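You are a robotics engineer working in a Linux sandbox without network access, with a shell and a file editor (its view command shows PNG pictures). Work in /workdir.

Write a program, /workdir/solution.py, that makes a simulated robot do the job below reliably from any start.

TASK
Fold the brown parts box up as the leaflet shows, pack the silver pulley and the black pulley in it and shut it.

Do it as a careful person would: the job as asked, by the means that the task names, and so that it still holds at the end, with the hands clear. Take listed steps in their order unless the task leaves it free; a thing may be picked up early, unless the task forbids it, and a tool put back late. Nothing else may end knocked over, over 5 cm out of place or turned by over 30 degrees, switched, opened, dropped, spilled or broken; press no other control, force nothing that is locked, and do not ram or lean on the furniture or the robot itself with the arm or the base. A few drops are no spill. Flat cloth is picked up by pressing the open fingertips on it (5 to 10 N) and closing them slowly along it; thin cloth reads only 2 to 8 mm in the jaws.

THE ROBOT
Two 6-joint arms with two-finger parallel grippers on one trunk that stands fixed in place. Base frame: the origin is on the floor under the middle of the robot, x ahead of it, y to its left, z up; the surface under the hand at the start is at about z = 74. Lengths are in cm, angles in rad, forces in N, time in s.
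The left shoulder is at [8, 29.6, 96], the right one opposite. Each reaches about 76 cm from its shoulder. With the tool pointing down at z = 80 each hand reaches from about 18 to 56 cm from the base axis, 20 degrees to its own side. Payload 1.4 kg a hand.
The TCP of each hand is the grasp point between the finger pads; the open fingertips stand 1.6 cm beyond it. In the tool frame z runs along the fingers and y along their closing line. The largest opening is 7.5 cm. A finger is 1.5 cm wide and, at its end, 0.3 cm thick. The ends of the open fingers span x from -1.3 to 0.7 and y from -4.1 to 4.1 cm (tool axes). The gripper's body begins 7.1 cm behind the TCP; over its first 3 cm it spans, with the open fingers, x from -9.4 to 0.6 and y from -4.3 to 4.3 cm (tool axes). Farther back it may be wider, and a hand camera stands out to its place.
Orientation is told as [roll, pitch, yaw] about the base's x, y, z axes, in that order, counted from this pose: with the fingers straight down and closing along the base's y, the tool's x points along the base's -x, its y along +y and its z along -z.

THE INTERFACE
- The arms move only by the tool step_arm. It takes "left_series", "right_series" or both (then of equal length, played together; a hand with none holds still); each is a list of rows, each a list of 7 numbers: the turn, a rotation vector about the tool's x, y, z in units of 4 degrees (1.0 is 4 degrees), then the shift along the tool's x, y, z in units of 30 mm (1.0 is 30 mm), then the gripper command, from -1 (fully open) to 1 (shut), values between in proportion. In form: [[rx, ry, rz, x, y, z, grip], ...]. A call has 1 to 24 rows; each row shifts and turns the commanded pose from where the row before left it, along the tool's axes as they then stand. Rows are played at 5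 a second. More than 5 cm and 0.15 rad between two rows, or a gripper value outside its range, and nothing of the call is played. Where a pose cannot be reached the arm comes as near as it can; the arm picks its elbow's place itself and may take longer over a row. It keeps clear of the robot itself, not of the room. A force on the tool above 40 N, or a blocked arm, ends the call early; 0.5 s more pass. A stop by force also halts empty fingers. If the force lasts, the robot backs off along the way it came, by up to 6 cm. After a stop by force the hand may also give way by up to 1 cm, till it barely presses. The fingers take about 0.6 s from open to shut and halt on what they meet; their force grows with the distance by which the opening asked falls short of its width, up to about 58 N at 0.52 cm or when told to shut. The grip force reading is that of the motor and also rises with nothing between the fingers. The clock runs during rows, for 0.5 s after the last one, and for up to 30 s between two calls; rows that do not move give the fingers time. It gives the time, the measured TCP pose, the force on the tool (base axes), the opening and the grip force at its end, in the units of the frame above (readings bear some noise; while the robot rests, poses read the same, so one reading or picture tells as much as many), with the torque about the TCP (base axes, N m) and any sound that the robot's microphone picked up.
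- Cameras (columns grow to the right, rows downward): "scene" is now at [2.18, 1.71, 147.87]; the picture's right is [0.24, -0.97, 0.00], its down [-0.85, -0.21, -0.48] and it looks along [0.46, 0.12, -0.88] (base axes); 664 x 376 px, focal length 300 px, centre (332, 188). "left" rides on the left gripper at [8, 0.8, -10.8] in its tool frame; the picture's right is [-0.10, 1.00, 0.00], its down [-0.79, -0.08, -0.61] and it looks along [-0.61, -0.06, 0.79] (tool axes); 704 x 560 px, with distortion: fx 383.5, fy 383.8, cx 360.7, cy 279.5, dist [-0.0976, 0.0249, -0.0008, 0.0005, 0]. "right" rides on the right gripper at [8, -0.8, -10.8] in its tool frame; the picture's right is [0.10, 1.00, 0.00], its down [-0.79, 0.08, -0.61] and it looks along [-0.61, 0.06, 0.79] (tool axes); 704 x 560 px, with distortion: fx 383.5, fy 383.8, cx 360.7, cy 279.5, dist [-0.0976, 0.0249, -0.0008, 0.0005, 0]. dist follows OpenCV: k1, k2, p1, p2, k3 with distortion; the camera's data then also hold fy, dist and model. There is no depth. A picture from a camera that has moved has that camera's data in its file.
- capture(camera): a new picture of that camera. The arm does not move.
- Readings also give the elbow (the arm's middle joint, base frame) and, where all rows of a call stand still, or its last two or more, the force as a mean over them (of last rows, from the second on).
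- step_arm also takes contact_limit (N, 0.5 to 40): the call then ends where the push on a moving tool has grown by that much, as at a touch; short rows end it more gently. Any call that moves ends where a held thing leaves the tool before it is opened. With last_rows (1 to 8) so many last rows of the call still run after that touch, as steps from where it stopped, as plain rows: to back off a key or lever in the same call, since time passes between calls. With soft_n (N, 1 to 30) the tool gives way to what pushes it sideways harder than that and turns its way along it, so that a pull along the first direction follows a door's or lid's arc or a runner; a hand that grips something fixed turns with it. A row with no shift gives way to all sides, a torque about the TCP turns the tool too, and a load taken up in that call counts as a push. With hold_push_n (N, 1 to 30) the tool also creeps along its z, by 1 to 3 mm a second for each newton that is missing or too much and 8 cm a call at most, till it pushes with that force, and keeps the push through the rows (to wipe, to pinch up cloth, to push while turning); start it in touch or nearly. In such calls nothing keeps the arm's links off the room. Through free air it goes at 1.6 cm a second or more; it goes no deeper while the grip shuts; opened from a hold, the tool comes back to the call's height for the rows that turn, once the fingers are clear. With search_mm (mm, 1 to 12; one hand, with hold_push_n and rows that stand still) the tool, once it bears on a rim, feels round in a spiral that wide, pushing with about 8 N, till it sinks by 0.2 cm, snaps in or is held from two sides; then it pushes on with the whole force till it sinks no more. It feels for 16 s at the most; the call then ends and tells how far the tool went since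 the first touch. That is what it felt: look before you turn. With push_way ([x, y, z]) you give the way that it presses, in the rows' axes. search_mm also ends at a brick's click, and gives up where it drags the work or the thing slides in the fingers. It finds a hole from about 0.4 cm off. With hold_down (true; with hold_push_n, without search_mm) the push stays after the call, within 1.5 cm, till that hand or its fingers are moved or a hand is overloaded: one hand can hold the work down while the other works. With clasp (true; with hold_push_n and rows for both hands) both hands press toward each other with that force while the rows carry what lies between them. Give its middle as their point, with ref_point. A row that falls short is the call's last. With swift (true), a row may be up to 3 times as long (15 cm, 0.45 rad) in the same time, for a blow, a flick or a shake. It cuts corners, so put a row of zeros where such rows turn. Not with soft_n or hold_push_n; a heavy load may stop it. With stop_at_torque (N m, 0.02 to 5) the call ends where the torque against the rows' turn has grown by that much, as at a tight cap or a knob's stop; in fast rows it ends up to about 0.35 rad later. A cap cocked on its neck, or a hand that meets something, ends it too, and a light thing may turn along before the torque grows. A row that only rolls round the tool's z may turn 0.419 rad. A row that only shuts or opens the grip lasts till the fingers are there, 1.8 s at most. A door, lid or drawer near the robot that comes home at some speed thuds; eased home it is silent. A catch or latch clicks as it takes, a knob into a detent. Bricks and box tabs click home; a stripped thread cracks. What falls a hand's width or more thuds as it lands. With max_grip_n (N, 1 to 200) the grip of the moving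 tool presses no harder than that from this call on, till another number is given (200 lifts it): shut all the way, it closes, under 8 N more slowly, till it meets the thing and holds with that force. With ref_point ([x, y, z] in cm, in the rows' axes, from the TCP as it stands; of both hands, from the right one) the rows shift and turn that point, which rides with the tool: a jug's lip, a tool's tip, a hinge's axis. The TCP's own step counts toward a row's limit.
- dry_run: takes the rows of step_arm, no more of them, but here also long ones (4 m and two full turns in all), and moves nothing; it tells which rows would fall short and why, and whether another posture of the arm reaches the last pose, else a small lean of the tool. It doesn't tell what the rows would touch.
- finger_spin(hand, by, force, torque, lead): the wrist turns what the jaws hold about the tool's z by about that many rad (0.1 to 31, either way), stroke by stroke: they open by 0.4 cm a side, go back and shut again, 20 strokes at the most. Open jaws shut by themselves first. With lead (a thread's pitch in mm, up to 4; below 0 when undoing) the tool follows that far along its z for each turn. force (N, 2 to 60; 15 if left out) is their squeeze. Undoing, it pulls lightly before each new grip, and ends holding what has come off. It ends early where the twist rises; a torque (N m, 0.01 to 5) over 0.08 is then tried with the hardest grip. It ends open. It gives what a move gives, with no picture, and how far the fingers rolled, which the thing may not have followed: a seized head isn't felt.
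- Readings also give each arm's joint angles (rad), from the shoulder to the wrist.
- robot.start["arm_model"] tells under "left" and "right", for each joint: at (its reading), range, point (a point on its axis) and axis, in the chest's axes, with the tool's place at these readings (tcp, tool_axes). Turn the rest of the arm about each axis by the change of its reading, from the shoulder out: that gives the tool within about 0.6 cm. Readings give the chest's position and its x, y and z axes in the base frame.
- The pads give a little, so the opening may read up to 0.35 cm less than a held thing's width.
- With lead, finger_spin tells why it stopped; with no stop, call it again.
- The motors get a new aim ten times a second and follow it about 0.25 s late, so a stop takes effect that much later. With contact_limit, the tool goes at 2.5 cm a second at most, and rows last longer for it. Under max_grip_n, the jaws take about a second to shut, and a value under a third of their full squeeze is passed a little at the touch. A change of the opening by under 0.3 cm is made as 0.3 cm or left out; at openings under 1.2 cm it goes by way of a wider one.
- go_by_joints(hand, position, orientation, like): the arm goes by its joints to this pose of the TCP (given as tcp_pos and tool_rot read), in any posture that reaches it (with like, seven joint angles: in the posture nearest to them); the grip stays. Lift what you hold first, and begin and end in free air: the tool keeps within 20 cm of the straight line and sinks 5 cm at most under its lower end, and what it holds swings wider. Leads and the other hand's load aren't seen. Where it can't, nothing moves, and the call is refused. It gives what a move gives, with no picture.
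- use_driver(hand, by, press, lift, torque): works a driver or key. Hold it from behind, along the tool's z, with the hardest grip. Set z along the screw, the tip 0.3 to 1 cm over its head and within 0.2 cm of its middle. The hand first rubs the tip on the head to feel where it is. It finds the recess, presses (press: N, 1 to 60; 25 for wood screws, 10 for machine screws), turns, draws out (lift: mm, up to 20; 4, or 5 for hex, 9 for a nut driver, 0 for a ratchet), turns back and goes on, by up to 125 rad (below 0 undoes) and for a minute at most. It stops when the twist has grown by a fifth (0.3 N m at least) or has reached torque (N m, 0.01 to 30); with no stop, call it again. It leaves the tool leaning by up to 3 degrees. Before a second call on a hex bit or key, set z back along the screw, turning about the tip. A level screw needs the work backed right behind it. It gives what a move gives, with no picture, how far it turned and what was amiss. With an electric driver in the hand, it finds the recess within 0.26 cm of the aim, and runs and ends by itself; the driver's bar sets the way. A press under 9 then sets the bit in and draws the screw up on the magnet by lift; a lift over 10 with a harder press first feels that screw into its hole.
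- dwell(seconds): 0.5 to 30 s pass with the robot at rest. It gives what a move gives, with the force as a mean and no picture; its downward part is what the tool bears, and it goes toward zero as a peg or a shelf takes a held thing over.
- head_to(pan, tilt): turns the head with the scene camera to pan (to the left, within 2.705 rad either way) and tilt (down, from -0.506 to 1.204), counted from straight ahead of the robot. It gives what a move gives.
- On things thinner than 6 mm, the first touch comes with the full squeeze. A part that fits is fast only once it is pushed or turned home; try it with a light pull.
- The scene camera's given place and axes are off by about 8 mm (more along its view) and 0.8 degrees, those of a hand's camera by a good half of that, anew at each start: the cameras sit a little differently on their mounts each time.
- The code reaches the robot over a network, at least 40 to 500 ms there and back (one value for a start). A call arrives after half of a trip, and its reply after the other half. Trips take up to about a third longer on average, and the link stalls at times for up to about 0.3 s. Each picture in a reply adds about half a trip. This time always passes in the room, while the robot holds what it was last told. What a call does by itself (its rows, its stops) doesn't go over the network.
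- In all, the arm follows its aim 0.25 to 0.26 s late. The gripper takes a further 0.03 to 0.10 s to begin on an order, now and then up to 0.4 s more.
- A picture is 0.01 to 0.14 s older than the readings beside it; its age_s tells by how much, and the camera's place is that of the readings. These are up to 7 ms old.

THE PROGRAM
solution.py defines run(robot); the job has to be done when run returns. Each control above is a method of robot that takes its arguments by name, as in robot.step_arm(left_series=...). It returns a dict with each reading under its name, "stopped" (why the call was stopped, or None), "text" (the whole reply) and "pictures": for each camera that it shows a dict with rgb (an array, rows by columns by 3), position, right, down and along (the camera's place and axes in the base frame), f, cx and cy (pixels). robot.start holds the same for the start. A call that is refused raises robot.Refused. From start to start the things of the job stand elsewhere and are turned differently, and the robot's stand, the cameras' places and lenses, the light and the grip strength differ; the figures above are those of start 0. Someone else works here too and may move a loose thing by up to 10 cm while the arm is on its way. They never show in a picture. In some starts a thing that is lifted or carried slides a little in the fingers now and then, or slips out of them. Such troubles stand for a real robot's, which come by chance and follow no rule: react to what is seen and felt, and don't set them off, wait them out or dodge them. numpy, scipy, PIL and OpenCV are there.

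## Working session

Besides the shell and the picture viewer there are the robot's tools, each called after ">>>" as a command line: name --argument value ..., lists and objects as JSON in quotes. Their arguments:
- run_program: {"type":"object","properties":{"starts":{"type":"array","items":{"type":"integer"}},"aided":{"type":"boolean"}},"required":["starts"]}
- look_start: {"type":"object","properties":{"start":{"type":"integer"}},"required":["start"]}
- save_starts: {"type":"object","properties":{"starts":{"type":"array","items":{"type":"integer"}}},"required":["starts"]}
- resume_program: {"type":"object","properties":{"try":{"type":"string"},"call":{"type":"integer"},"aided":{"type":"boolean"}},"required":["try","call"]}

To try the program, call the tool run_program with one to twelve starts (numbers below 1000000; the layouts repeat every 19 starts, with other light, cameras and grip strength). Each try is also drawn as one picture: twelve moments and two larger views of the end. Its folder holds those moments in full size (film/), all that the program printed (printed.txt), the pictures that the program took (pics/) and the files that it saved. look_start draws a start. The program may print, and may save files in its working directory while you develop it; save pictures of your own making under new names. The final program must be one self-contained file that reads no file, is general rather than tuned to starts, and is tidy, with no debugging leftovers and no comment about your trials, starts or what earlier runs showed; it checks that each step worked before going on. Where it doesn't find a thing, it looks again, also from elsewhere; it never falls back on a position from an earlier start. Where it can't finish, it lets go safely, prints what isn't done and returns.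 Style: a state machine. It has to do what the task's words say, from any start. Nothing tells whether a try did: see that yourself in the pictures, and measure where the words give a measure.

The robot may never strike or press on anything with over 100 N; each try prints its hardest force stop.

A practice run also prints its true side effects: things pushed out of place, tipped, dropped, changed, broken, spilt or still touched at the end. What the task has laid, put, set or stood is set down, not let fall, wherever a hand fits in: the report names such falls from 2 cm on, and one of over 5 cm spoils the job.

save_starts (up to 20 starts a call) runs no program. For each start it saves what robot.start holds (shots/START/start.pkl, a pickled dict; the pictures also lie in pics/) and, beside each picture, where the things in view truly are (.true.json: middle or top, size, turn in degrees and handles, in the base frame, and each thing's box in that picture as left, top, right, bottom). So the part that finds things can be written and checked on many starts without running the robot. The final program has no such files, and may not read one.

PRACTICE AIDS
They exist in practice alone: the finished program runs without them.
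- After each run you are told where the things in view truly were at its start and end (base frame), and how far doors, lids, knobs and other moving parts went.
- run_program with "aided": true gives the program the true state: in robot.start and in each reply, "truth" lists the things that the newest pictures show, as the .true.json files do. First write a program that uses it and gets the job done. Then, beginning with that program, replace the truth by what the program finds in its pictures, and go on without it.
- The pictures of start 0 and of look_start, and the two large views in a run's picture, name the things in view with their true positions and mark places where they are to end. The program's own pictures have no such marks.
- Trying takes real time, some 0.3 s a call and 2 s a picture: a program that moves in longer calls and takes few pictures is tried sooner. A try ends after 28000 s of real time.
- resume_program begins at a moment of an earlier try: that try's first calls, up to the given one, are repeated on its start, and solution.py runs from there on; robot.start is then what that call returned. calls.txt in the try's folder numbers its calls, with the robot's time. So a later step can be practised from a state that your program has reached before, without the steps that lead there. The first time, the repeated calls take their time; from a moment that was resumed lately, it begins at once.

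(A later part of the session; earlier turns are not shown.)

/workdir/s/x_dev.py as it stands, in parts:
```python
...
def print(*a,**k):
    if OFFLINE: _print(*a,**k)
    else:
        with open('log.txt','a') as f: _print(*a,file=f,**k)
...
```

>>> resume_program --try "176_start24" --call 164 --aided true

```text
start 24: the program ran to its end; ended at 1068 s after 268 calls; force stops 0; side effects: none; picture: runs/197_start24/film.png
truly, at the start (base frame, cm): brown parts box middle [40.6, 9.6, 74.1], turned -15.0 degrees; silver pulley middle [52.7, -13.5, 75.3], turned 71.0 degrees; brown parts box inside top [40.6, 9.7, 74.3], turned -15.0 degrees; black pulley middle [32.7, -10.7, 75.3], turned -24.0 degrees; brown parts box left side middle [29.9, 12.5, 74.1], turned to 0.0 degrees (shut 90.0, open 0.0); brown parts box left back ear middle [32.6, 22.2, 74.1], turned to 0.0 degrees (shut 90.0, open 0.0); brown parts box back wall middle [43.3, 19.3, 74.1], turned to -0.0 degrees (shut 90.0, open 0.0); brown parts box left lid wing middle [36.1, 31.5, 74.1], turned to 0.0 degrees (shut 90.0, open 0.0); brown parts box lid middle [45.8, 28.6, 74.1], turned to 0.0 degrees (shut 90.0, open 0.0); brown parts box left front ear middle [27.2, 2.6, 74.1], turned to 0.0 degrees (shut 90.0, open 0.0); brown parts box front wall middle [37.9, -0.2, 74.1], turned to -0.0 degrees (shut 90.0, open 0.0); brown parts box right side middle [51.3, 6.6, 74.1], turned to 0.0 degrees (shut 90.0, open 0.0); brown parts box right back ear middle [54.0, 16.3, 74.1], turned to 0.0 degrees (shut 90.0, open 0.0); brown parts box wall top middle [37.3, -2.4, 74.1], turned to 0.0 degrees (shut 90.0, open 0.0); brown parts box inner wall middle [36.7, -4.6, 74.1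], turned to 0.0 degrees (shut 90.0, open 0.0); brown parts box right lid wing middle [55.7, 26.1, 74.1], turned to 0.0 degrees (shut 90.0, open 0.0)
truly, at the end (base frame, cm): brown parts box middle [40.1, 9.0, 74.2], turned -10.0 degrees; silver pulley middle [29.4, -24.0, 75.3], turned 71.0 degrees; brown parts box inside top [40.1, 9.2, 74.3], turned -10.0 degrees; black pulley middle [41.1, -23.9, 75.3], turned -24.0 degrees; brown parts box left lid wing middle [33.8, 30.5, 74.6], turned to 19.6 degrees (shut 90.0, open 0.0); brown parts box left back ear middle [31.1, 20.9, 74.7], turned to 0.2 degrees (shut 90.0, open 0.0); brown parts box lid middle [43.6, 28.4, 74.1], turned to 0.1 degrees (shut 90.0, open 0.0); brown parts box back wall middle [41.9, 19.0, 74.2], turned to -0.1 degrees (shut 90.0, open 0.0); brown parts box lid flap middle [45.3, 37.4, 74.2], turned to 0.2 degrees (shut 90.0, open 0.0); brown parts box left side middle [29.2, 11.0, 74.7], turned to 15.4 degrees (shut 90.0, open 0.0); brown parts box right lid wing middle [53.6, 26.9, 74.8], turned to 24.6 degrees (shut 90.0, open 0.0); brown parts box right back ear middle [52.7, 16.9, 74.8], turned to 0.1 degrees (shut 90.0, open 0.0); brown parts box left front ear middle [27.4, 0.9, 74.7], turned to 0.2 degrees (shut 90.0, open 0.0); brown parts box right side middle [50.9, 7.1, 74.8], turned to 20.2 degrees (shut 90.0, open 0.0); brown parts box front wall middle [38.3, -0.9, 74.2], turned to -0.0 degrees (shut 90.0, open 0.0); brown parts box wall top middle [37.9, -3.2, 74.2], turned to 0.5 degrees (shut 90.0, open 0.0)
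truly, parts that move: brown parts box left side turns from 90 (shut) to 0 (open) degrees: 0 at the start, 0 to 34.4 on the way, 15.4 at the end; brown parts box left back ear turns from 90 (shut) to 0 (open) degrees: 0 at the start, 0 to 0.2 on the way, 0.2 at the end; brown parts box back wall turns from 90 (shut) to 0 (open) degrees: -0 at the start, -0.2 to 0.1 on the way, -0.1 at the end; brown parts box left lid wing turns from 90 (shut) to 0 (open) degrees: 0 at the start, 0 to 39.9 on the way, 19.6 at the end; brown parts box lid turns from 90 (shut) to 0 (open) degrees: 0 at the start, -0.1 to 0.1 on the way, 0.1 at the end; brown parts box left front ear turns from 90 (shut) to 0 (open) degrees: 0 at the start, 0 to 0.2 on the way, 0.2 at the end; brown parts box front wall turns from 90 (shut) to 0 (open) degrees: -0 at the start, -0.1 to 0.1 on the way, -0 at the end; brown parts box right side turns from 90 (shut) to 0 (open) degrees: 0 at the start, 0 to 42.5 on the way, 20.2 at the end
```

```bash
cd /workdir; cat > w/pry.py <<'E'
import sys,glob,re
for f in sorted(glob.glob(f'/workdir/runs/{sys.argv[1]}_start*/log.txt')):
    print('==',f.split('/')[-2]); line=''; cur=None
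    S={'left side':'LS','right side':'RS','inner wall':'IW','left wing':'LW','right wing':'RW','flap':'FL'}
    def ang(l):
        v=sum(int(x) for k in ([cur,'WT'] if cur=='IW' else [cur]) for x in re.findall(r'\b'+k+r'=(-?\d+)',l)); return v
    for l in open(f):
        w=l.split()
        if len(w)<2: continue
        if w[1]=='pinch': cur=S.get(w[2]+' '+w[3]) or S.get(w[2]); print(w[0],cur,' '.join(w[3:])[-32:])
        elif w[1]=='pry': line+=' %s:%d/%.1f/g%.0f/%.0f'%(w[2],ang(l),float(w[3]),float(w[4]),float(w[5]))
        elif w[1]=='held' and cur: print('   ',' '.join(x for x in w[3:8] if re.match(r'^-?[\d.]+$',x)),'|',ang(l),line); line=''
        elif w[0] in('MARK',) and cur: print('    MARK',w[1],'rest',ang(l))
        elif w[0] in('NOTE','LAG','FAIL') or ':' in l[:30]: print(l.rstrip()[:200])
E
python3 w/pry.py $(ls runs | tail -1 | cut -c1-3)
```

```text
== 197_start24
164 RS side left [9.15 4. 0.3 ] 0.0
    0.7 -4.7 17.5 | 6  1:0/1.8/g15/25 2:0/1.4/g12/25 4.5:4/1.4/g16/26 8:9/1.3/g15/25 11:13/1.3/g13/24 14:17/1.3/g12/25 17.5:21/1.2/g14/26 21:6/0.9/g0/27
    0.7 -3.2 27 | 42  1:12/2.4/g16/27 2:14/2.1/g22/27 4.5:17/2.1/g23/27 8:23/2.0/g21/27 11:27/1.7/g9/26 14:31/1.7/g13/26 17.5:36/1.6/g15/26 21:41/1.2/g9/27 24:42/0.7/g8/27 27:42/0.1/g6/26
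    MARK 205 rest 20
205 RW wing left [ 8.68 23.3 0.3 ] 0.0
   LAG 206 left 0.056 [-6.  0.  0.] [0. 0. 0.]
    0.7 -4.3 11 | 4  1:0/2.2/g17/26 2:0/2.1/g28/26 4.5:6/2.1/g27/25 8:12/2.1/g25/25 11:18/2.1/g23/25 14:4/1.5/g0/23
    0.7 -2.6 8 | 5  1:3/2.5/g23/26 2:5/2.3/g26/26 4.5:9/2.3/g26/26 8:16/2.2/g24/25 11:5/1.6/g0/25
    1.3 -2.6 21 | 13  1:4/2.0/g11/27 2:5/1.7/g22/27 4.5:8/1.6/g22/27 8:14/1.6/g22/26 11:19/1.3/g12/25 14:23/1.2/g16/22 17.5:28/1.2/g13/23 21:32/0.8/g8/21 24:13/0.1/g0/23
    0.4 -1.1 27 | 47  1:16/3.0/g13/28 2:18/2.5/g13/28 4.5:22/2.5/g17/28 8:29/2.4/g12/27 11:35/2.3/g12/26 14:41/2.2/g14/25 17.5:47/1.7/g8/22 21:49/1.2/g7/26 24:50/0.7/g7/26 27:47/0.1/g6/25
    MARK 274 rest 25
274 IW wall left [ 1.1 -12.73 0.3 ] 0.0
    0.7 -3.9 27 | 28  1:0/2.4/g25/28 2:0/2.4/g25/28 4.5:0/2.4/g24/27 8:8/2.4/g23/29 11:12/2.1/g22/29 14:17/2.1/g20/26 17.5:20/1.3/g16/26 21:24/1.3/g16/28 24:27/0.9/g9/24 27:28/0.5/g8/26
   LAG 301 left 0.067 [-5.  5.  0.] [0. 0. 0.]
    MARK 303 rest 0
303 LS side left [-9.15 4. 0.3 ] 0.0
    0.7 -4.3 14 | 4  1:0/1.7/g10/30 2:0/1.6/g25/29 4.5:3/1.6/g24/29 8:8/1.6/g22/29 11:12/1.5/g27/31 14:16/1.3/g14/28 17.5:4/0.7/g0/23
    0.7 -2.8 27 | 34  1:4/2.0/g0/29 2:3/1.4/g1/27 4.5:7/1.3/g15/28 8:10/1.3/g14/29 11:14/1.3/g13/23 14:19/1.2/g11/20 17.5:23/1.2/g16/24 21:28/1.2/g13/25 24:32/1.1/g10/23 27:34/0.6/g8/24
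    MARK 343 rest 16
343 LW wing left [-8.68 18.3 0.3 ] 0.0
    0.7 -4.3 11 | 0  1:0/2.3/g9/24 2:0/2.1/g23/25 4.5:4/2.1/g23/24 8:9/1.8/g7/24 11:13/1.8/g16/23 14:0/1.1/g0/21
    0.7 -3.0 11 | 2  1:0/1.8/g12/25 2:0/1.7/g28/25 4.5:4/1.7/g28/26 8:10/1.5/g22/20 11:15/1.4/g21/21 14:2/0.7/g0/22
    1.3 -2.6 11 | 4  1:0/1.7/g28/28 2:2/1.7/g27/28 4.5:5/1.7/g26/29 8:11/1.6/g24/24 11:17/1.6/g20/23 14:4/0.8/g0/24
    0.4 -2.6 11 | 4  1:0/2.2/g17/25 2:2/1.9/g27/24 4.5:6/1.9/g26/27 8:12/1.7/g21/22 11:16/1.6/g20/22 14:4/1.1/g0/23
    0.8 -2.6 27 | 40  1:6/1.8/g23/26 2:13/1.7/g26/28 4.5:18/1.7/g24/27 8:23/1.3/g10/20 11:27/1.3/g15/21 14:32/1.2/g12/21 17.5:36/0.8/g8/18 21:39/0.4/g8/24 24:39/-0.1/g8/21 27:40/-0.4/g14/17
    MARK 432 rest 20
```

```bash
cd /workdir; wc -l s/*.py; cat s/h_fold.py
```

```text
   141 s/a_kin.py
    89 s/b_box.py
   254 s/c_rig.py
   294 s/d_eye.py
   194 s/e_ways.py
   230 s/f_base.py
   198 s/g_ready.py
   313 s/h_fold.py
    90 s/j_lid.py
   113 s/k_states.py
     9 s/t.py
   107 s/x_dev.py
  2032 total
    # ---- folding

    def pinch_at(self, name):
        fold = FOLDS[name]
        pinches = [Pinch(fold, hand, along, flip, pitch) for hand in SIGN for along in np.linspace(-fold.slack, fold.slack, 5)
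                   for flip in (0, 1) for pitch in (-24, -12, 0, 12, 22)]
        avoid = Shape(self.angles).rims(without=[name] + ['front wall'] * (name == 'inner wall'))
        pinch = pinches[self.pick([(p.hand, p.keys(), 0.45 * abs(p.R[2, 0])) for p in pinches], 'the ' + name, avoid, 0.03)]
        self.note('pinch', name, pinch.hand, pinch.point, math.degrees(math.asin(pinch.R[2, 0])))
        self.rig.park(OTHER[pinch.hand])
        return pinch

    def hover(self, hand, way, height=10, close_look=True):
        planned = self.box
        self.approach(hand, way, height)
        self.sense(hand if close_look else None)
        if apart(self.box, planned) > 2.5:
            raise Setback('the box has moved')

    def inspect(self, name):
        """Look along a panel from above, and find the angles of its crease and of those that it carries anew."""
        options = [(hand, [Pinch(FOLDS[name], hand, 0, flip, pitch).way(0, 6, lift=8)], 0.002 * abs(pitch)) for hand in SIGN for flip in (0, 1) for pitch in (-24, -12, 0, 12, 22)]
        hand, ways, _ = options[self.pick(options, 'the ' + name, self.obstacles(), 0)]
        self.rig.park(OTHER[hand])
        self.approach(hand, ways[0])
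        self.sense(hand, [(crease, -50 if crease in EARS else -1, 112) for crease in NAMES if CARRIES[NAMES.index(name), NAMES.index(crease)]]
                   + [('wall top', -1, 80)] * (name == 'inner wall'))

    def reach_out(self, name):
        """How far beyond its crease a panel reaches, with what it carries."""
        shape, fold = Shape(self.angles), FOLDS[name]
        carried = CARRIES[NAMES.index(name)][RIM_PANEL] & ~np.isin(RIM_PANEL, [NAMES.index(ear) for ear in EARS]) & (np.abs(RIM[:, 1] + 16.7) > 0.15)
        return float(((shape.points()[carried, :2] - fold.point) @ fold.outward).max())

    def land(self, pinch, name, roll, wide, press):
        """Come down astride the panel and stand the inner finger on the card."""
        aside = pinch.out * np.clip(pinch.inset + self.reach_out(name) + 0.8 - wide, 0, 1.5)
        above = [pinch.way(-2.3, wide, lift=lift) for lift in (7, 1)]
        self.hover(pinch.hand, above[0]._replace(tip=above[0].tip + aside))
        self.steer(pinch.hand, [above[1]._replace(tip=above[1].tip + aside), pinch.way(-2.3, wide, lift=0.6, rows=2)], (1, 1, 0), 3, max_grip_n=200)
        self.move(pinch.hand, [pinch.way(-2.3, wide, 0, 2), pinch.way(roll, wide, press, 4)])

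    def leave_pinch(self, pinch, name, roll, width, press, also=()):
        wide = min(OPEN, max(6.3, width + 1))
        self.move(pinch.hand, [pinch.way(roll, width + 0.3, press, jaws=min(OPEN, width + 1)), pinch.way(roll, wide, press * 0.8, 2),
                               pinch.way(roll, wide, 0, 5), pinch.way(roll * 0.8, wide, lift=3.5), pinch.way(0, wide, lift=7)], max_grip_n=200)
        self.sense(pinch.hand, [(name, -1, 112), *also] + [('wall top', -1, 45)] * (name == 'inner wall'))

    def bite(self, name):
        """Take a flat panel by its cut edge and roll the hand, far enough for the panel to stay off the mat."""
        pinch, sprung = self.pinch_at(name), False
        hand, arm, reach = pinch.hand, self.arms[pinch.hand], self.reach_out(name)
        span = min(7.4, reach + 3.9)
        self.hover(hand, pinch.way(0, span, lift=7))
        for gap in (0.7, 0.7, 1.3, 0.4, 0.8):
            pinch.inset, pinch.level = span - reach - gap, pinch.level + 1.5 if sprung else 4
            self.steer(hand, [pinch.standing(0, span, lift=1.5), pinch.standing(0, span, lift=1, rows=2)], tries=2, max_grip_n=200)
            self.move(hand, [pinch.standing(0, span, rows=3), pinch.standing(0, span, 24, rows=4)])
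            arm.trim = arm.trim + Z * np.clip((arm.actual()[0] - arm.goal[0])[2], -0.6, 0.6)
            roll = 0
            if sprung or self.feel_edge(pinch, span, reach + pinch.inset - 1.1):
                roll = self.pry(pinch, span - gap if sprung else arm.opening)
            self.note('held', name, gap, float(pinch.level), roll)
            width = min(OPEN, arm.opening + 1.2)
            self.move(hand, [pinch.standing(roll, width, 12, rows=4), pinch.standing(roll, width, rows=4), pinch.standing(roll * 0.8, width, lift=2)], max_grip_n=200)
            if roll > 24:
                break
            sprung = roll >= 14 and name != 'inner wall'
        self.move(hand, [pinch.way(0, span, lift=7)])
        self.sense(hand, [(name, -1, 50)] + [('wall top', -1, 45)] * (name == 'inner wall'))

    def feel_edge(self, pinch, span, narrow):
        """Lower the outer finger little by little till the closing jaws meet the edge, then on down to the mat. Tells whether they met it."""
        hand, arm = pinch.hand, self.arms[pinch.hand]
        for pinch.level in np.arange(1, -7, -1.3):
            self.move(hand, [pinch.standing(0, width, 24, rows=rows) for width, rows in ((span, 2), (narrow, 3), (narrow, 2))], max_grip_n=12)
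            if arm.squeeze > 8 and arm.opening > narrow + 0.3:
                break
        else:
            return False
        width = arm.opening
        for _ in range(4):
            pinch.level -= 0.9
            self.move(hand, [self.prying(pinch, 0, width, width - 0.5, 24, 4)])
            if arm.opening < width - 0.25 and arm.squeeze < 6:
                break
        return True

    def prying(self, pinch, roll, width, jaws, press, draw):
        """The inner finger pressed on the card and the edge on the outer fingertip, drawn inward as hard as the wrist bears."""
        arm, width = self.arms[pinch.hand], width + 0.1
        pinch.inset = width * cosd(roll) - math.sqrt(pinch.fold.length ** 2 - (width * sind(roll)) ** 2)
        ways = [pinch.standing(roll, width, press, pull, 3, jaws) for pull in range(draw, -1, -1)]
        return next((way for way in ways if np.abs(arm.give(arm.q, self.box.R @ way.push, self.box.R @ way.at))[3:].max() < MOST_GIVE[3]), ways[-1])

    def pry(self, pinch, width):
        """Roll the squeezing hand step by step, with pauses in which the crease sets. Tells how far the edge came along."""
        hand, arm, squeeze, reached = pinch.hand, self.arms[pinch.hand], 27, 0
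        shift = self.box.into(arm.actual()[0]) - self.prying(pinch, 0, arm.opening, None, 0, 0).tip
        if width == arm.opening:
            self.box = Frame(self.box.R, self.box.out(pinch.out * (shift @ pinch.out)))
        jaws = min(arm.width, width)
        for roll in (1, 2, 4.5, 8, 11, 14, 17.5, 21, 24, 27):
            before, jaws = min(width, arm.opening), jaws if min(width, arm.opening) > jaws + 0.45 else min(width, arm.opening) - 0.7
            self.move(hand, [self.prying(pinch, roll, before, jaws, 29, 8 if roll < 20 else 4)], max_grip_n=squeeze)
            self.note('pry', roll, arm.opening - pinch.fold.length, arm.squeeze, arm.force[2], true_text(self.r))
            if roll > 2 and arm.squeeze < 3:
                break
            if roll > 1 and arm.opening < before - 0.25:
                squeeze = min(squeeze, max(arm.squeeze + 3, 16))
            if roll in (14, 27):
                self.rig.wait(8)
            reached = roll
        return reached

    def lift(self, name, angle):
        """Bend up a panel that is too low to slide along a finger. Its edge sticks to the outer pad, and the jaws close
        faster than it comes, so that the slipping inner finger keeps up the squeeze."""
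        pinch, now, press = self.pinch_at(name), self.angle(name), 25
        hand, arm, reach, (out, height) = pinch.hand, self.arms[pinch.hand], self.reach_out(name), pinch.edge(now)
        pinch.inset = 6.9 - reach
        self.land(pinch, name, -1, OPEN, press)
        for roll in (-1, 3):
            self.move(hand, [pinch.way(roll, min(arm.opening, pinch.inset + out), press, rows, pinch.inset + out - 2) for rows in (4, 2)], max_grip_n=11)
        height, arm.width, ways = height + 0.25, arm.opening, []
        now, inset = pinch.holding(roll, arm.opening + 0.2, height), pinch.inset
        self.note('holding', now, pinch.inset, height)
        for share in np.linspace(0.08, 1, 12):
            pinch.inset = max(0.3, inset - 1.2 * share)
            roll, width = pinch.touching(now + share * (angle - now), height)
            ways.append(pinch.way(min(roll, ROLL), width - 0.2, press))
        self.move(hand, ways, max_grip_n=30)
        self.rig.wait(12)
        self.note('held', name, self.arms[hand].opening, self.arms[hand].squeeze)
        self.leave_pinch(pinch, name, min(roll, ROLL), width, press)

    def bend(self, name, angle):
        """Bend a steep panel over to that angle and hold it there, so that the crease sets."""
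        pinch, now, press = self.pinch_at(name), min(self.angle(name), 88), 25
        hand, reach, height = pinch.hand, max(self.reach_out(name), 0.3), pinch.edge(now)[1] - 0.4
        pinch.inset = np.clip(6.9 - reach, 0.9, 5.3)
        self.land(pinch, name, 3, min(OPEN, pinch.inset + reach + 1), press)
        short = pinch.fingertip_short()
        bears = pinch.fold.load and short < 1 and angle > 140
        steps = pinch.course(now, height, min(angle, 140) if bears or short >= 1 else angle)
        for stage in np.array_split(steps, 4):
            self.move(hand, [pinch.way(roll, width, press, 2) for roll, width in stage], max_grip_n=200)
        roll, width = steps[-1]
        if bears:
            self.move(hand, [pinch.bearing(140 + share * (angle - 140), short, roll * (1 - 0.8 * share), width + 0.5 * share, -pinch.fold.load * (Z + 0.2 * pinch.out), 3)
                             for share in (0.2, 0.4, 0.6, 0.8, 1, 1)])
        self.rig.wait(15)
        self.note('held', name, self.arms[hand].opening, self.arms[hand].squeeze)
        self.move(hand, [pinch.way(roll, width + 0.3, press, 10 if bears else 1)])
        ears = [ear for ear in EARS if bears and ear.startswith(name[:4])]
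        self.angles.update(dict.fromkeys(ears, -22))
        self.leave_pinch(pinch, name, roll, width, press, [(ear, -50, 5) for ear in ears])

    def crease(self, name, goal, most):
        """Work on a panel till it stays at the goal angle, bending it no farther than `most`."""
        for _ in range(10):
            if self.angle(name) >= goal:
                return
            if self.angle(name) < 9:
                self.bite(name)
            elif self.angle(name) < 42:
                self.lift(name, min(most, 85))
            else:
                self.bend(name, most)
            self.mark(name)
        raise Setback(f'the {name} does not stay up')

    def fold_ear(self, name, goal=150):
        """Sweep an ear round with the shut fingertips and hold it there. Its side wall is leant out before,
        so that the ear clears the floor, and is set upright again once both its ears are in."""
        side, start = name.split()[0] + ' side', min(self.angles[name], 60) - (25 if self.angles[name] < 20 else 35)
        last = all(self.angles[ear] > 60 for ear in EARS if ear != name and ear.startswith(name[:4]))
        sweeps = [Sweep(name, hand, R, follow) for hand in SIGN for R, _ in upright_tools((0, 14, 25)) for follow in (0, 0.3, 0.6)]
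        options = [(s.hand, [s.way(start, lift=6)] + [s.way(a) for a in (start, 20, 80, goal)], s.penalty()) for s in sweeps]
        i, (holder, hold) = self.pick_with_holder(options, [(x, y) for x in (-4, 4) for y in (-12, -4, 4, 14, 22)], 'the ' + name)
        sweep, hand, way = sweeps[i], sweeps[i].hand, sweeps[i].way
        self.note('ear', hand, holder, hold.tip, sweep.R[:, 2], sweep.R[:, 0], sweep.follow, options[i][2])
        self.rig.park(hand)
        self.hold_down(holder, hold, 12)
        self.hover(hand, way(start, lift=6))
        self.steer(hand, [sweep.at_side(120, 1, lift=3.5), sweep.at_side(120, 1, rows=4)], max_grip_n=200)
        self.steer(hand, [sweep.at_side(95, 1, rows=3)])
        self.move(hand, [sweep.at_side(66, 1, 0.7, rows=6), sweep.at_side(66, 1, 0.7, rows=2)])
        self.move(hand, [sweep.at_side(105, 1, rows=3), sweep.at_side(105, 1, lift=3.5), way(start, lift=5)])
        self.steer(hand, [way(start, rows=5)])
        for stage in np.array_split(np.linspace(start, goal, 30), 5):
            self.steer(hand, [way(a, 0.7) for a in stage], axes=(0.5, 0.5, 0.5))
        self.move(hand, [way(goal, 0.7, rows=2)])
        self.rig.wait(10)
        self.note('held', name)
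        self.move(hand, [way(a, height=1.2) for a in np.linspace(goal, 45, 10)] + [way(45, lift=5)])
        if last:
            self.steer(hand, [sweep.at_side(50, -1, lift=4), sweep.at_side(50, -1, rows=4)])
            self.steer(hand, [sweep.at_side(80, -1, rows=4)])
            self.move(hand, [sweep.at_side(98, -1, 2, rows=5), sweep.at_side(98, -1, 2, rows=4)])
            self.move(hand, [sweep.at_side(65, -1, rows=4), sweep.at_side(65, -1, lift=4), way(45, lift=6)])
        self.let_go(holder)
        self.angles[side] = 89 if last else 80
        self.sense(hand, [(name, -50, 115), (side, 65, 98)])

    def crease_top(self):
        """Push the inner wall upright, take it by its root and roll the hand, so that the narrow wall top stands up too."""
        name, press = 'inner wall', 32
        pinch = self.pinch_at(name)
        hand, arm, pinch.inset = pinch.hand, self.arms[pinch.hand], 2.2
        span, wide = pinch.inset + CARD / 2, min(OPEN, pinch.inset + self.reach_out(name) + 0.8)
        self.land(pinch, name, -20 / wide, wide, press / 2)
        self.move(hand, [pinch.way(-17 / w, w, press / 2, 2) for w in np.linspace(wide - 0.5, span, 6)] + [pinch.way(-20 / span, span, press, 3)])
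        self.move(hand, [pinch.way(-20 / span, span, press, jaws=0), pinch.way(-20 / span, span, press, 4, jaws=0)], max_grip_n=28)
        for roll in (-4, 0, 4, 8, 12, 16, 24, 32, 40):
            span, pinch.inset = arm.opening, arm.opening + 0.3
            self.move(hand, [pinch.way(roll, span, press, 2, jaws=0)] * 2)
        self.rig.wait(10)
        self.note('held', name, arm.opening)
        self.move(hand, [pinch.way(roll, span, press * roll / 60, 2, jaws=0) for roll in (30, 20, 12)])
        tip = pinch.way(12, span).tip
        self.move(hand, [Way(tip + Z * dz, about(pinch.axis, 12) @ pinch.R, width, rows=3) for dz, width in ((0.2, 1.5), (1, 3), (2, 5), (8, 5))], max_grip_n=200)
        self.sense(hand, [('inner wall', 0, 100), ('wall top', 20, 55)])

    def swing_front(self, angle=58):
        """Take the hem by its faces and swing the front wall up by it, while the other hand holds the box down."""
        now, top, hem = self.angles['front wall'], self.angles['wall top'], self.angle('inner wall')
        clamps = [Clamp(hand, yaw, pitch, x) for hand in SIGN for yaw in (0, 180) for pitch in (-30, -20, -10, 0, 12, 24) for x in (-4, -2, 0, 2, 4)]
        options = [(c.hand, [c.astride(now, top, hem, 4, 6)] + [c.astride(wall, top, hem, 4) for wall in (now, 35, angle)], 0.002 * abs(c.x) + 0.1 * abs(c.R[2, 0])) for c in clamps]
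        i, (holder, hold) = self.pick_with_holder(options, [(0, y) for y in (0, 3.5, 11, 15)], 'the hem')
        clamp, hand = clamps[i], clamps[i].hand
        self.note('swing', hand, clamp.x, clamp.R[:, 0], hold.tip, hold.R[:, 0])
        self.rig.park(hand)
        self.hold_down(holder, hold, 24)
        self.hover(hand, clamp.astride(now, top, hem, 4, 6))
        self.steer(hand, [clamp.astride(now, top, hem, 4, 3.5, 3)], max_grip_n=200)
        self.steer(hand, [clamp.astride(now, top, hem, 4, rows=4)])
        self.move(hand, [clamp.astride(now, top, hem, 0, rows=8)], max_grip_n=30)
        for stage in np.array_split(np.linspace(now + 4, angle, 12), 4):
            self.steer(hand, [clamp.astride(wall, top, hem, 0, 0, 2, np.interp(wall, (8, 25, 35, angle), (0, 13, 13, 6))) for wall in stage], axes=(0.5, 0.5, 0.5))
        self.rig.wait(12)
        self.note('held', 'front wall', self.arms[hand].opening)
        held = 0.12 < self.arms[hand].opening < 0.6
        self.move(hand, [clamp.astride(wall, top, hem, 0, rows=2) for wall in np.linspace(angle, 30, 5)])
        self.move(hand, [clamp.astride(30, top, hem, 4, rows=4), clamp.astride(30, top, hem, 4, 7)], max_grip_n=200)
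        self.let_go(holder)
        self.sense(None, [('front wall', 20, 45)] if held else [])

    def plan_lock(self):
        """A clamp for the front wall, and how the other hand holds the box down."""
        clamps = [Clamp(hand, yaw, pitch, x) for hand in SIGN for yaw in (0, 180) for pitch in (-30, -20, -10, 0, 12, 24) for x in (-5, -2.5, 0, 2.5, 5)]
        pressing = self.worth(self.rate([(c.hand, [c.way(90, lean, 1, back=-4) for lean in (0, -22)], 0.0) for c in clamps])[0], 0.0)
        options = [(c.hand, [c.before(5), c.way(90, 50, 5), c.way(90, 0, 1)], max(0, COMFORT - worth) + 0.002 * abs(c.x)) for c, worth in zip(clamps, pressing)]
        holds = self.holds([(0, y) for y in (0, 3.5, 11, 15)])
        worth, choice = self.best_pair(options, holds, (), Shape(self.angles).rims())
        return worth, choice and (clamps[choice[0]], holds[choice[1]][1][1])

    def raise_front(self, clamp):
        hand = clamp.hand
        self.hover(hand, clamp.before(5))
        self.steer(hand, [clamp.before(1.5, 4)], max_grip_n=200)
        self.steer(hand, [clamp.before(0, 3)])
        self.move(hand, [clamp.way(25, 50, OPEN, rows=5, height=3)])
        for stage in np.array_split(np.linspace(35, 100, 15), 5):
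            self.steer(hand, [clamp.way(a, max(0, 80 - a), OPEN, heading(a + 90) * min(4, (a - 25) / 5)) for a in stage])
        self.steer(hand, [clamp.way(100, lean, OPEN, Y * 6, height=2.9) for lean in (10, 20, 30, 40, 45)])
        self.steer(hand, [clamp.on_hem(self.angle('inner wall') - 30, Y * 6, 8)])

    def roll_hem(self, clamp):
        """Close the jaws on the front wall and the hem. Where the tabs catch on the floor, the inner finger draws them up."""
        hand, arm, hem = clamp.hand, self.arms[clamp.hand], self.angle('inner wall')
        for stage in np.array_split(np.linspace(hem, 176, 15), 5):
            self.steer(hand, [clamp.on_hem(a, Y * 4 - Z * np.interp(a, (hem, hem + 25, 155), (0, 3, 0))) for a in stage], axes=(1, 0.3, 0.6), max_grip_n=15)
            if arm.opening > arm.width + 1.2:
                raise Setback('the hem does not go over the ears')
        for lean, squeeze in ((0, 15), (9, 26), (15, 36)):
            self.move(hand, [clamp.shut(lean, Y * 2 + Z * lean / 5), clamp.shut(0, Y * 2)], max_grip_n=squeeze)
            if arm.opening < 1.15:
                break
        else:
            raise Setback('the inner wall does not come up to the ears')

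    def press_hem(self, clamp):
        """Lean the squeezing jaws inward, so that the inner finger draws the hem down. Tells whether its tabs clicked home."""
        clicks = self.rig.clicks
        for lean, squeeze, press in ((-18, 26, 20), (-22, 34, 25), (-22, 46, 28)):
            self.move(clamp.hand, [clamp.shut(0, Y * 2 - Z * press / 2)], max_grip_n=10)
            self.move(clamp.hand, [clamp.shut(0, Y * 2 - Z * press / 2), clamp.shut(lean / 2, Y * 2 - Z * press), clamp.shut(lean, Y * 2 - Z * press)], max_grip_n=squeeze)
            if self.rig.clicks >= clicks + 2:
                return True
        return False

    def lock(self):
        """Stand the front wall up and roll the hem down over the ears, while the other hand holds the box; then press the tabs home."""
        clamp, hold = self.choose(self.plan_lock, 'the front wall', 0.08)
        hand, holder, arm = clamp.hand, OTHER[clamp.hand], self.arms[clamp.hand]
        self.note('clamp', hand, clamp.x, clamp.R[:, 0], hold.tip, hold.R[:, 0])
        self.rig.park(hand)
        self.hold_down(holder, hold, 22)
        self.raise_front(clamp)
        self.mark('upright')
        self.roll_hem(clamp)
        self.let_go(holder)
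        self.rig.park(holder)
        self.mark('clamped')
        locked = self.press_hem(clamp)
        self.move(hand, [clamp.shut(-10, -Z * 5)._replace(width=arm.opening + 2)], max_grip_n=200)
        self.move(hand, [clamp.way(90, 0, arm.opening + 0.5, rows=3), clamp.way(90, 0, arm.opening + 1, back=7)])
        self.angles.update(dict.fromkeys(('front wall', 'wall top', 'inner wall', 'left front ear', 'right front ear', 'left side', 'right side'), 90))
        if not locked:
            self.angles.update({'front wall': 60, 'wall top': 55, 'inner wall': 65})
            raise Setback('the tabs have not clicked home')
        self.sense(hand)
```

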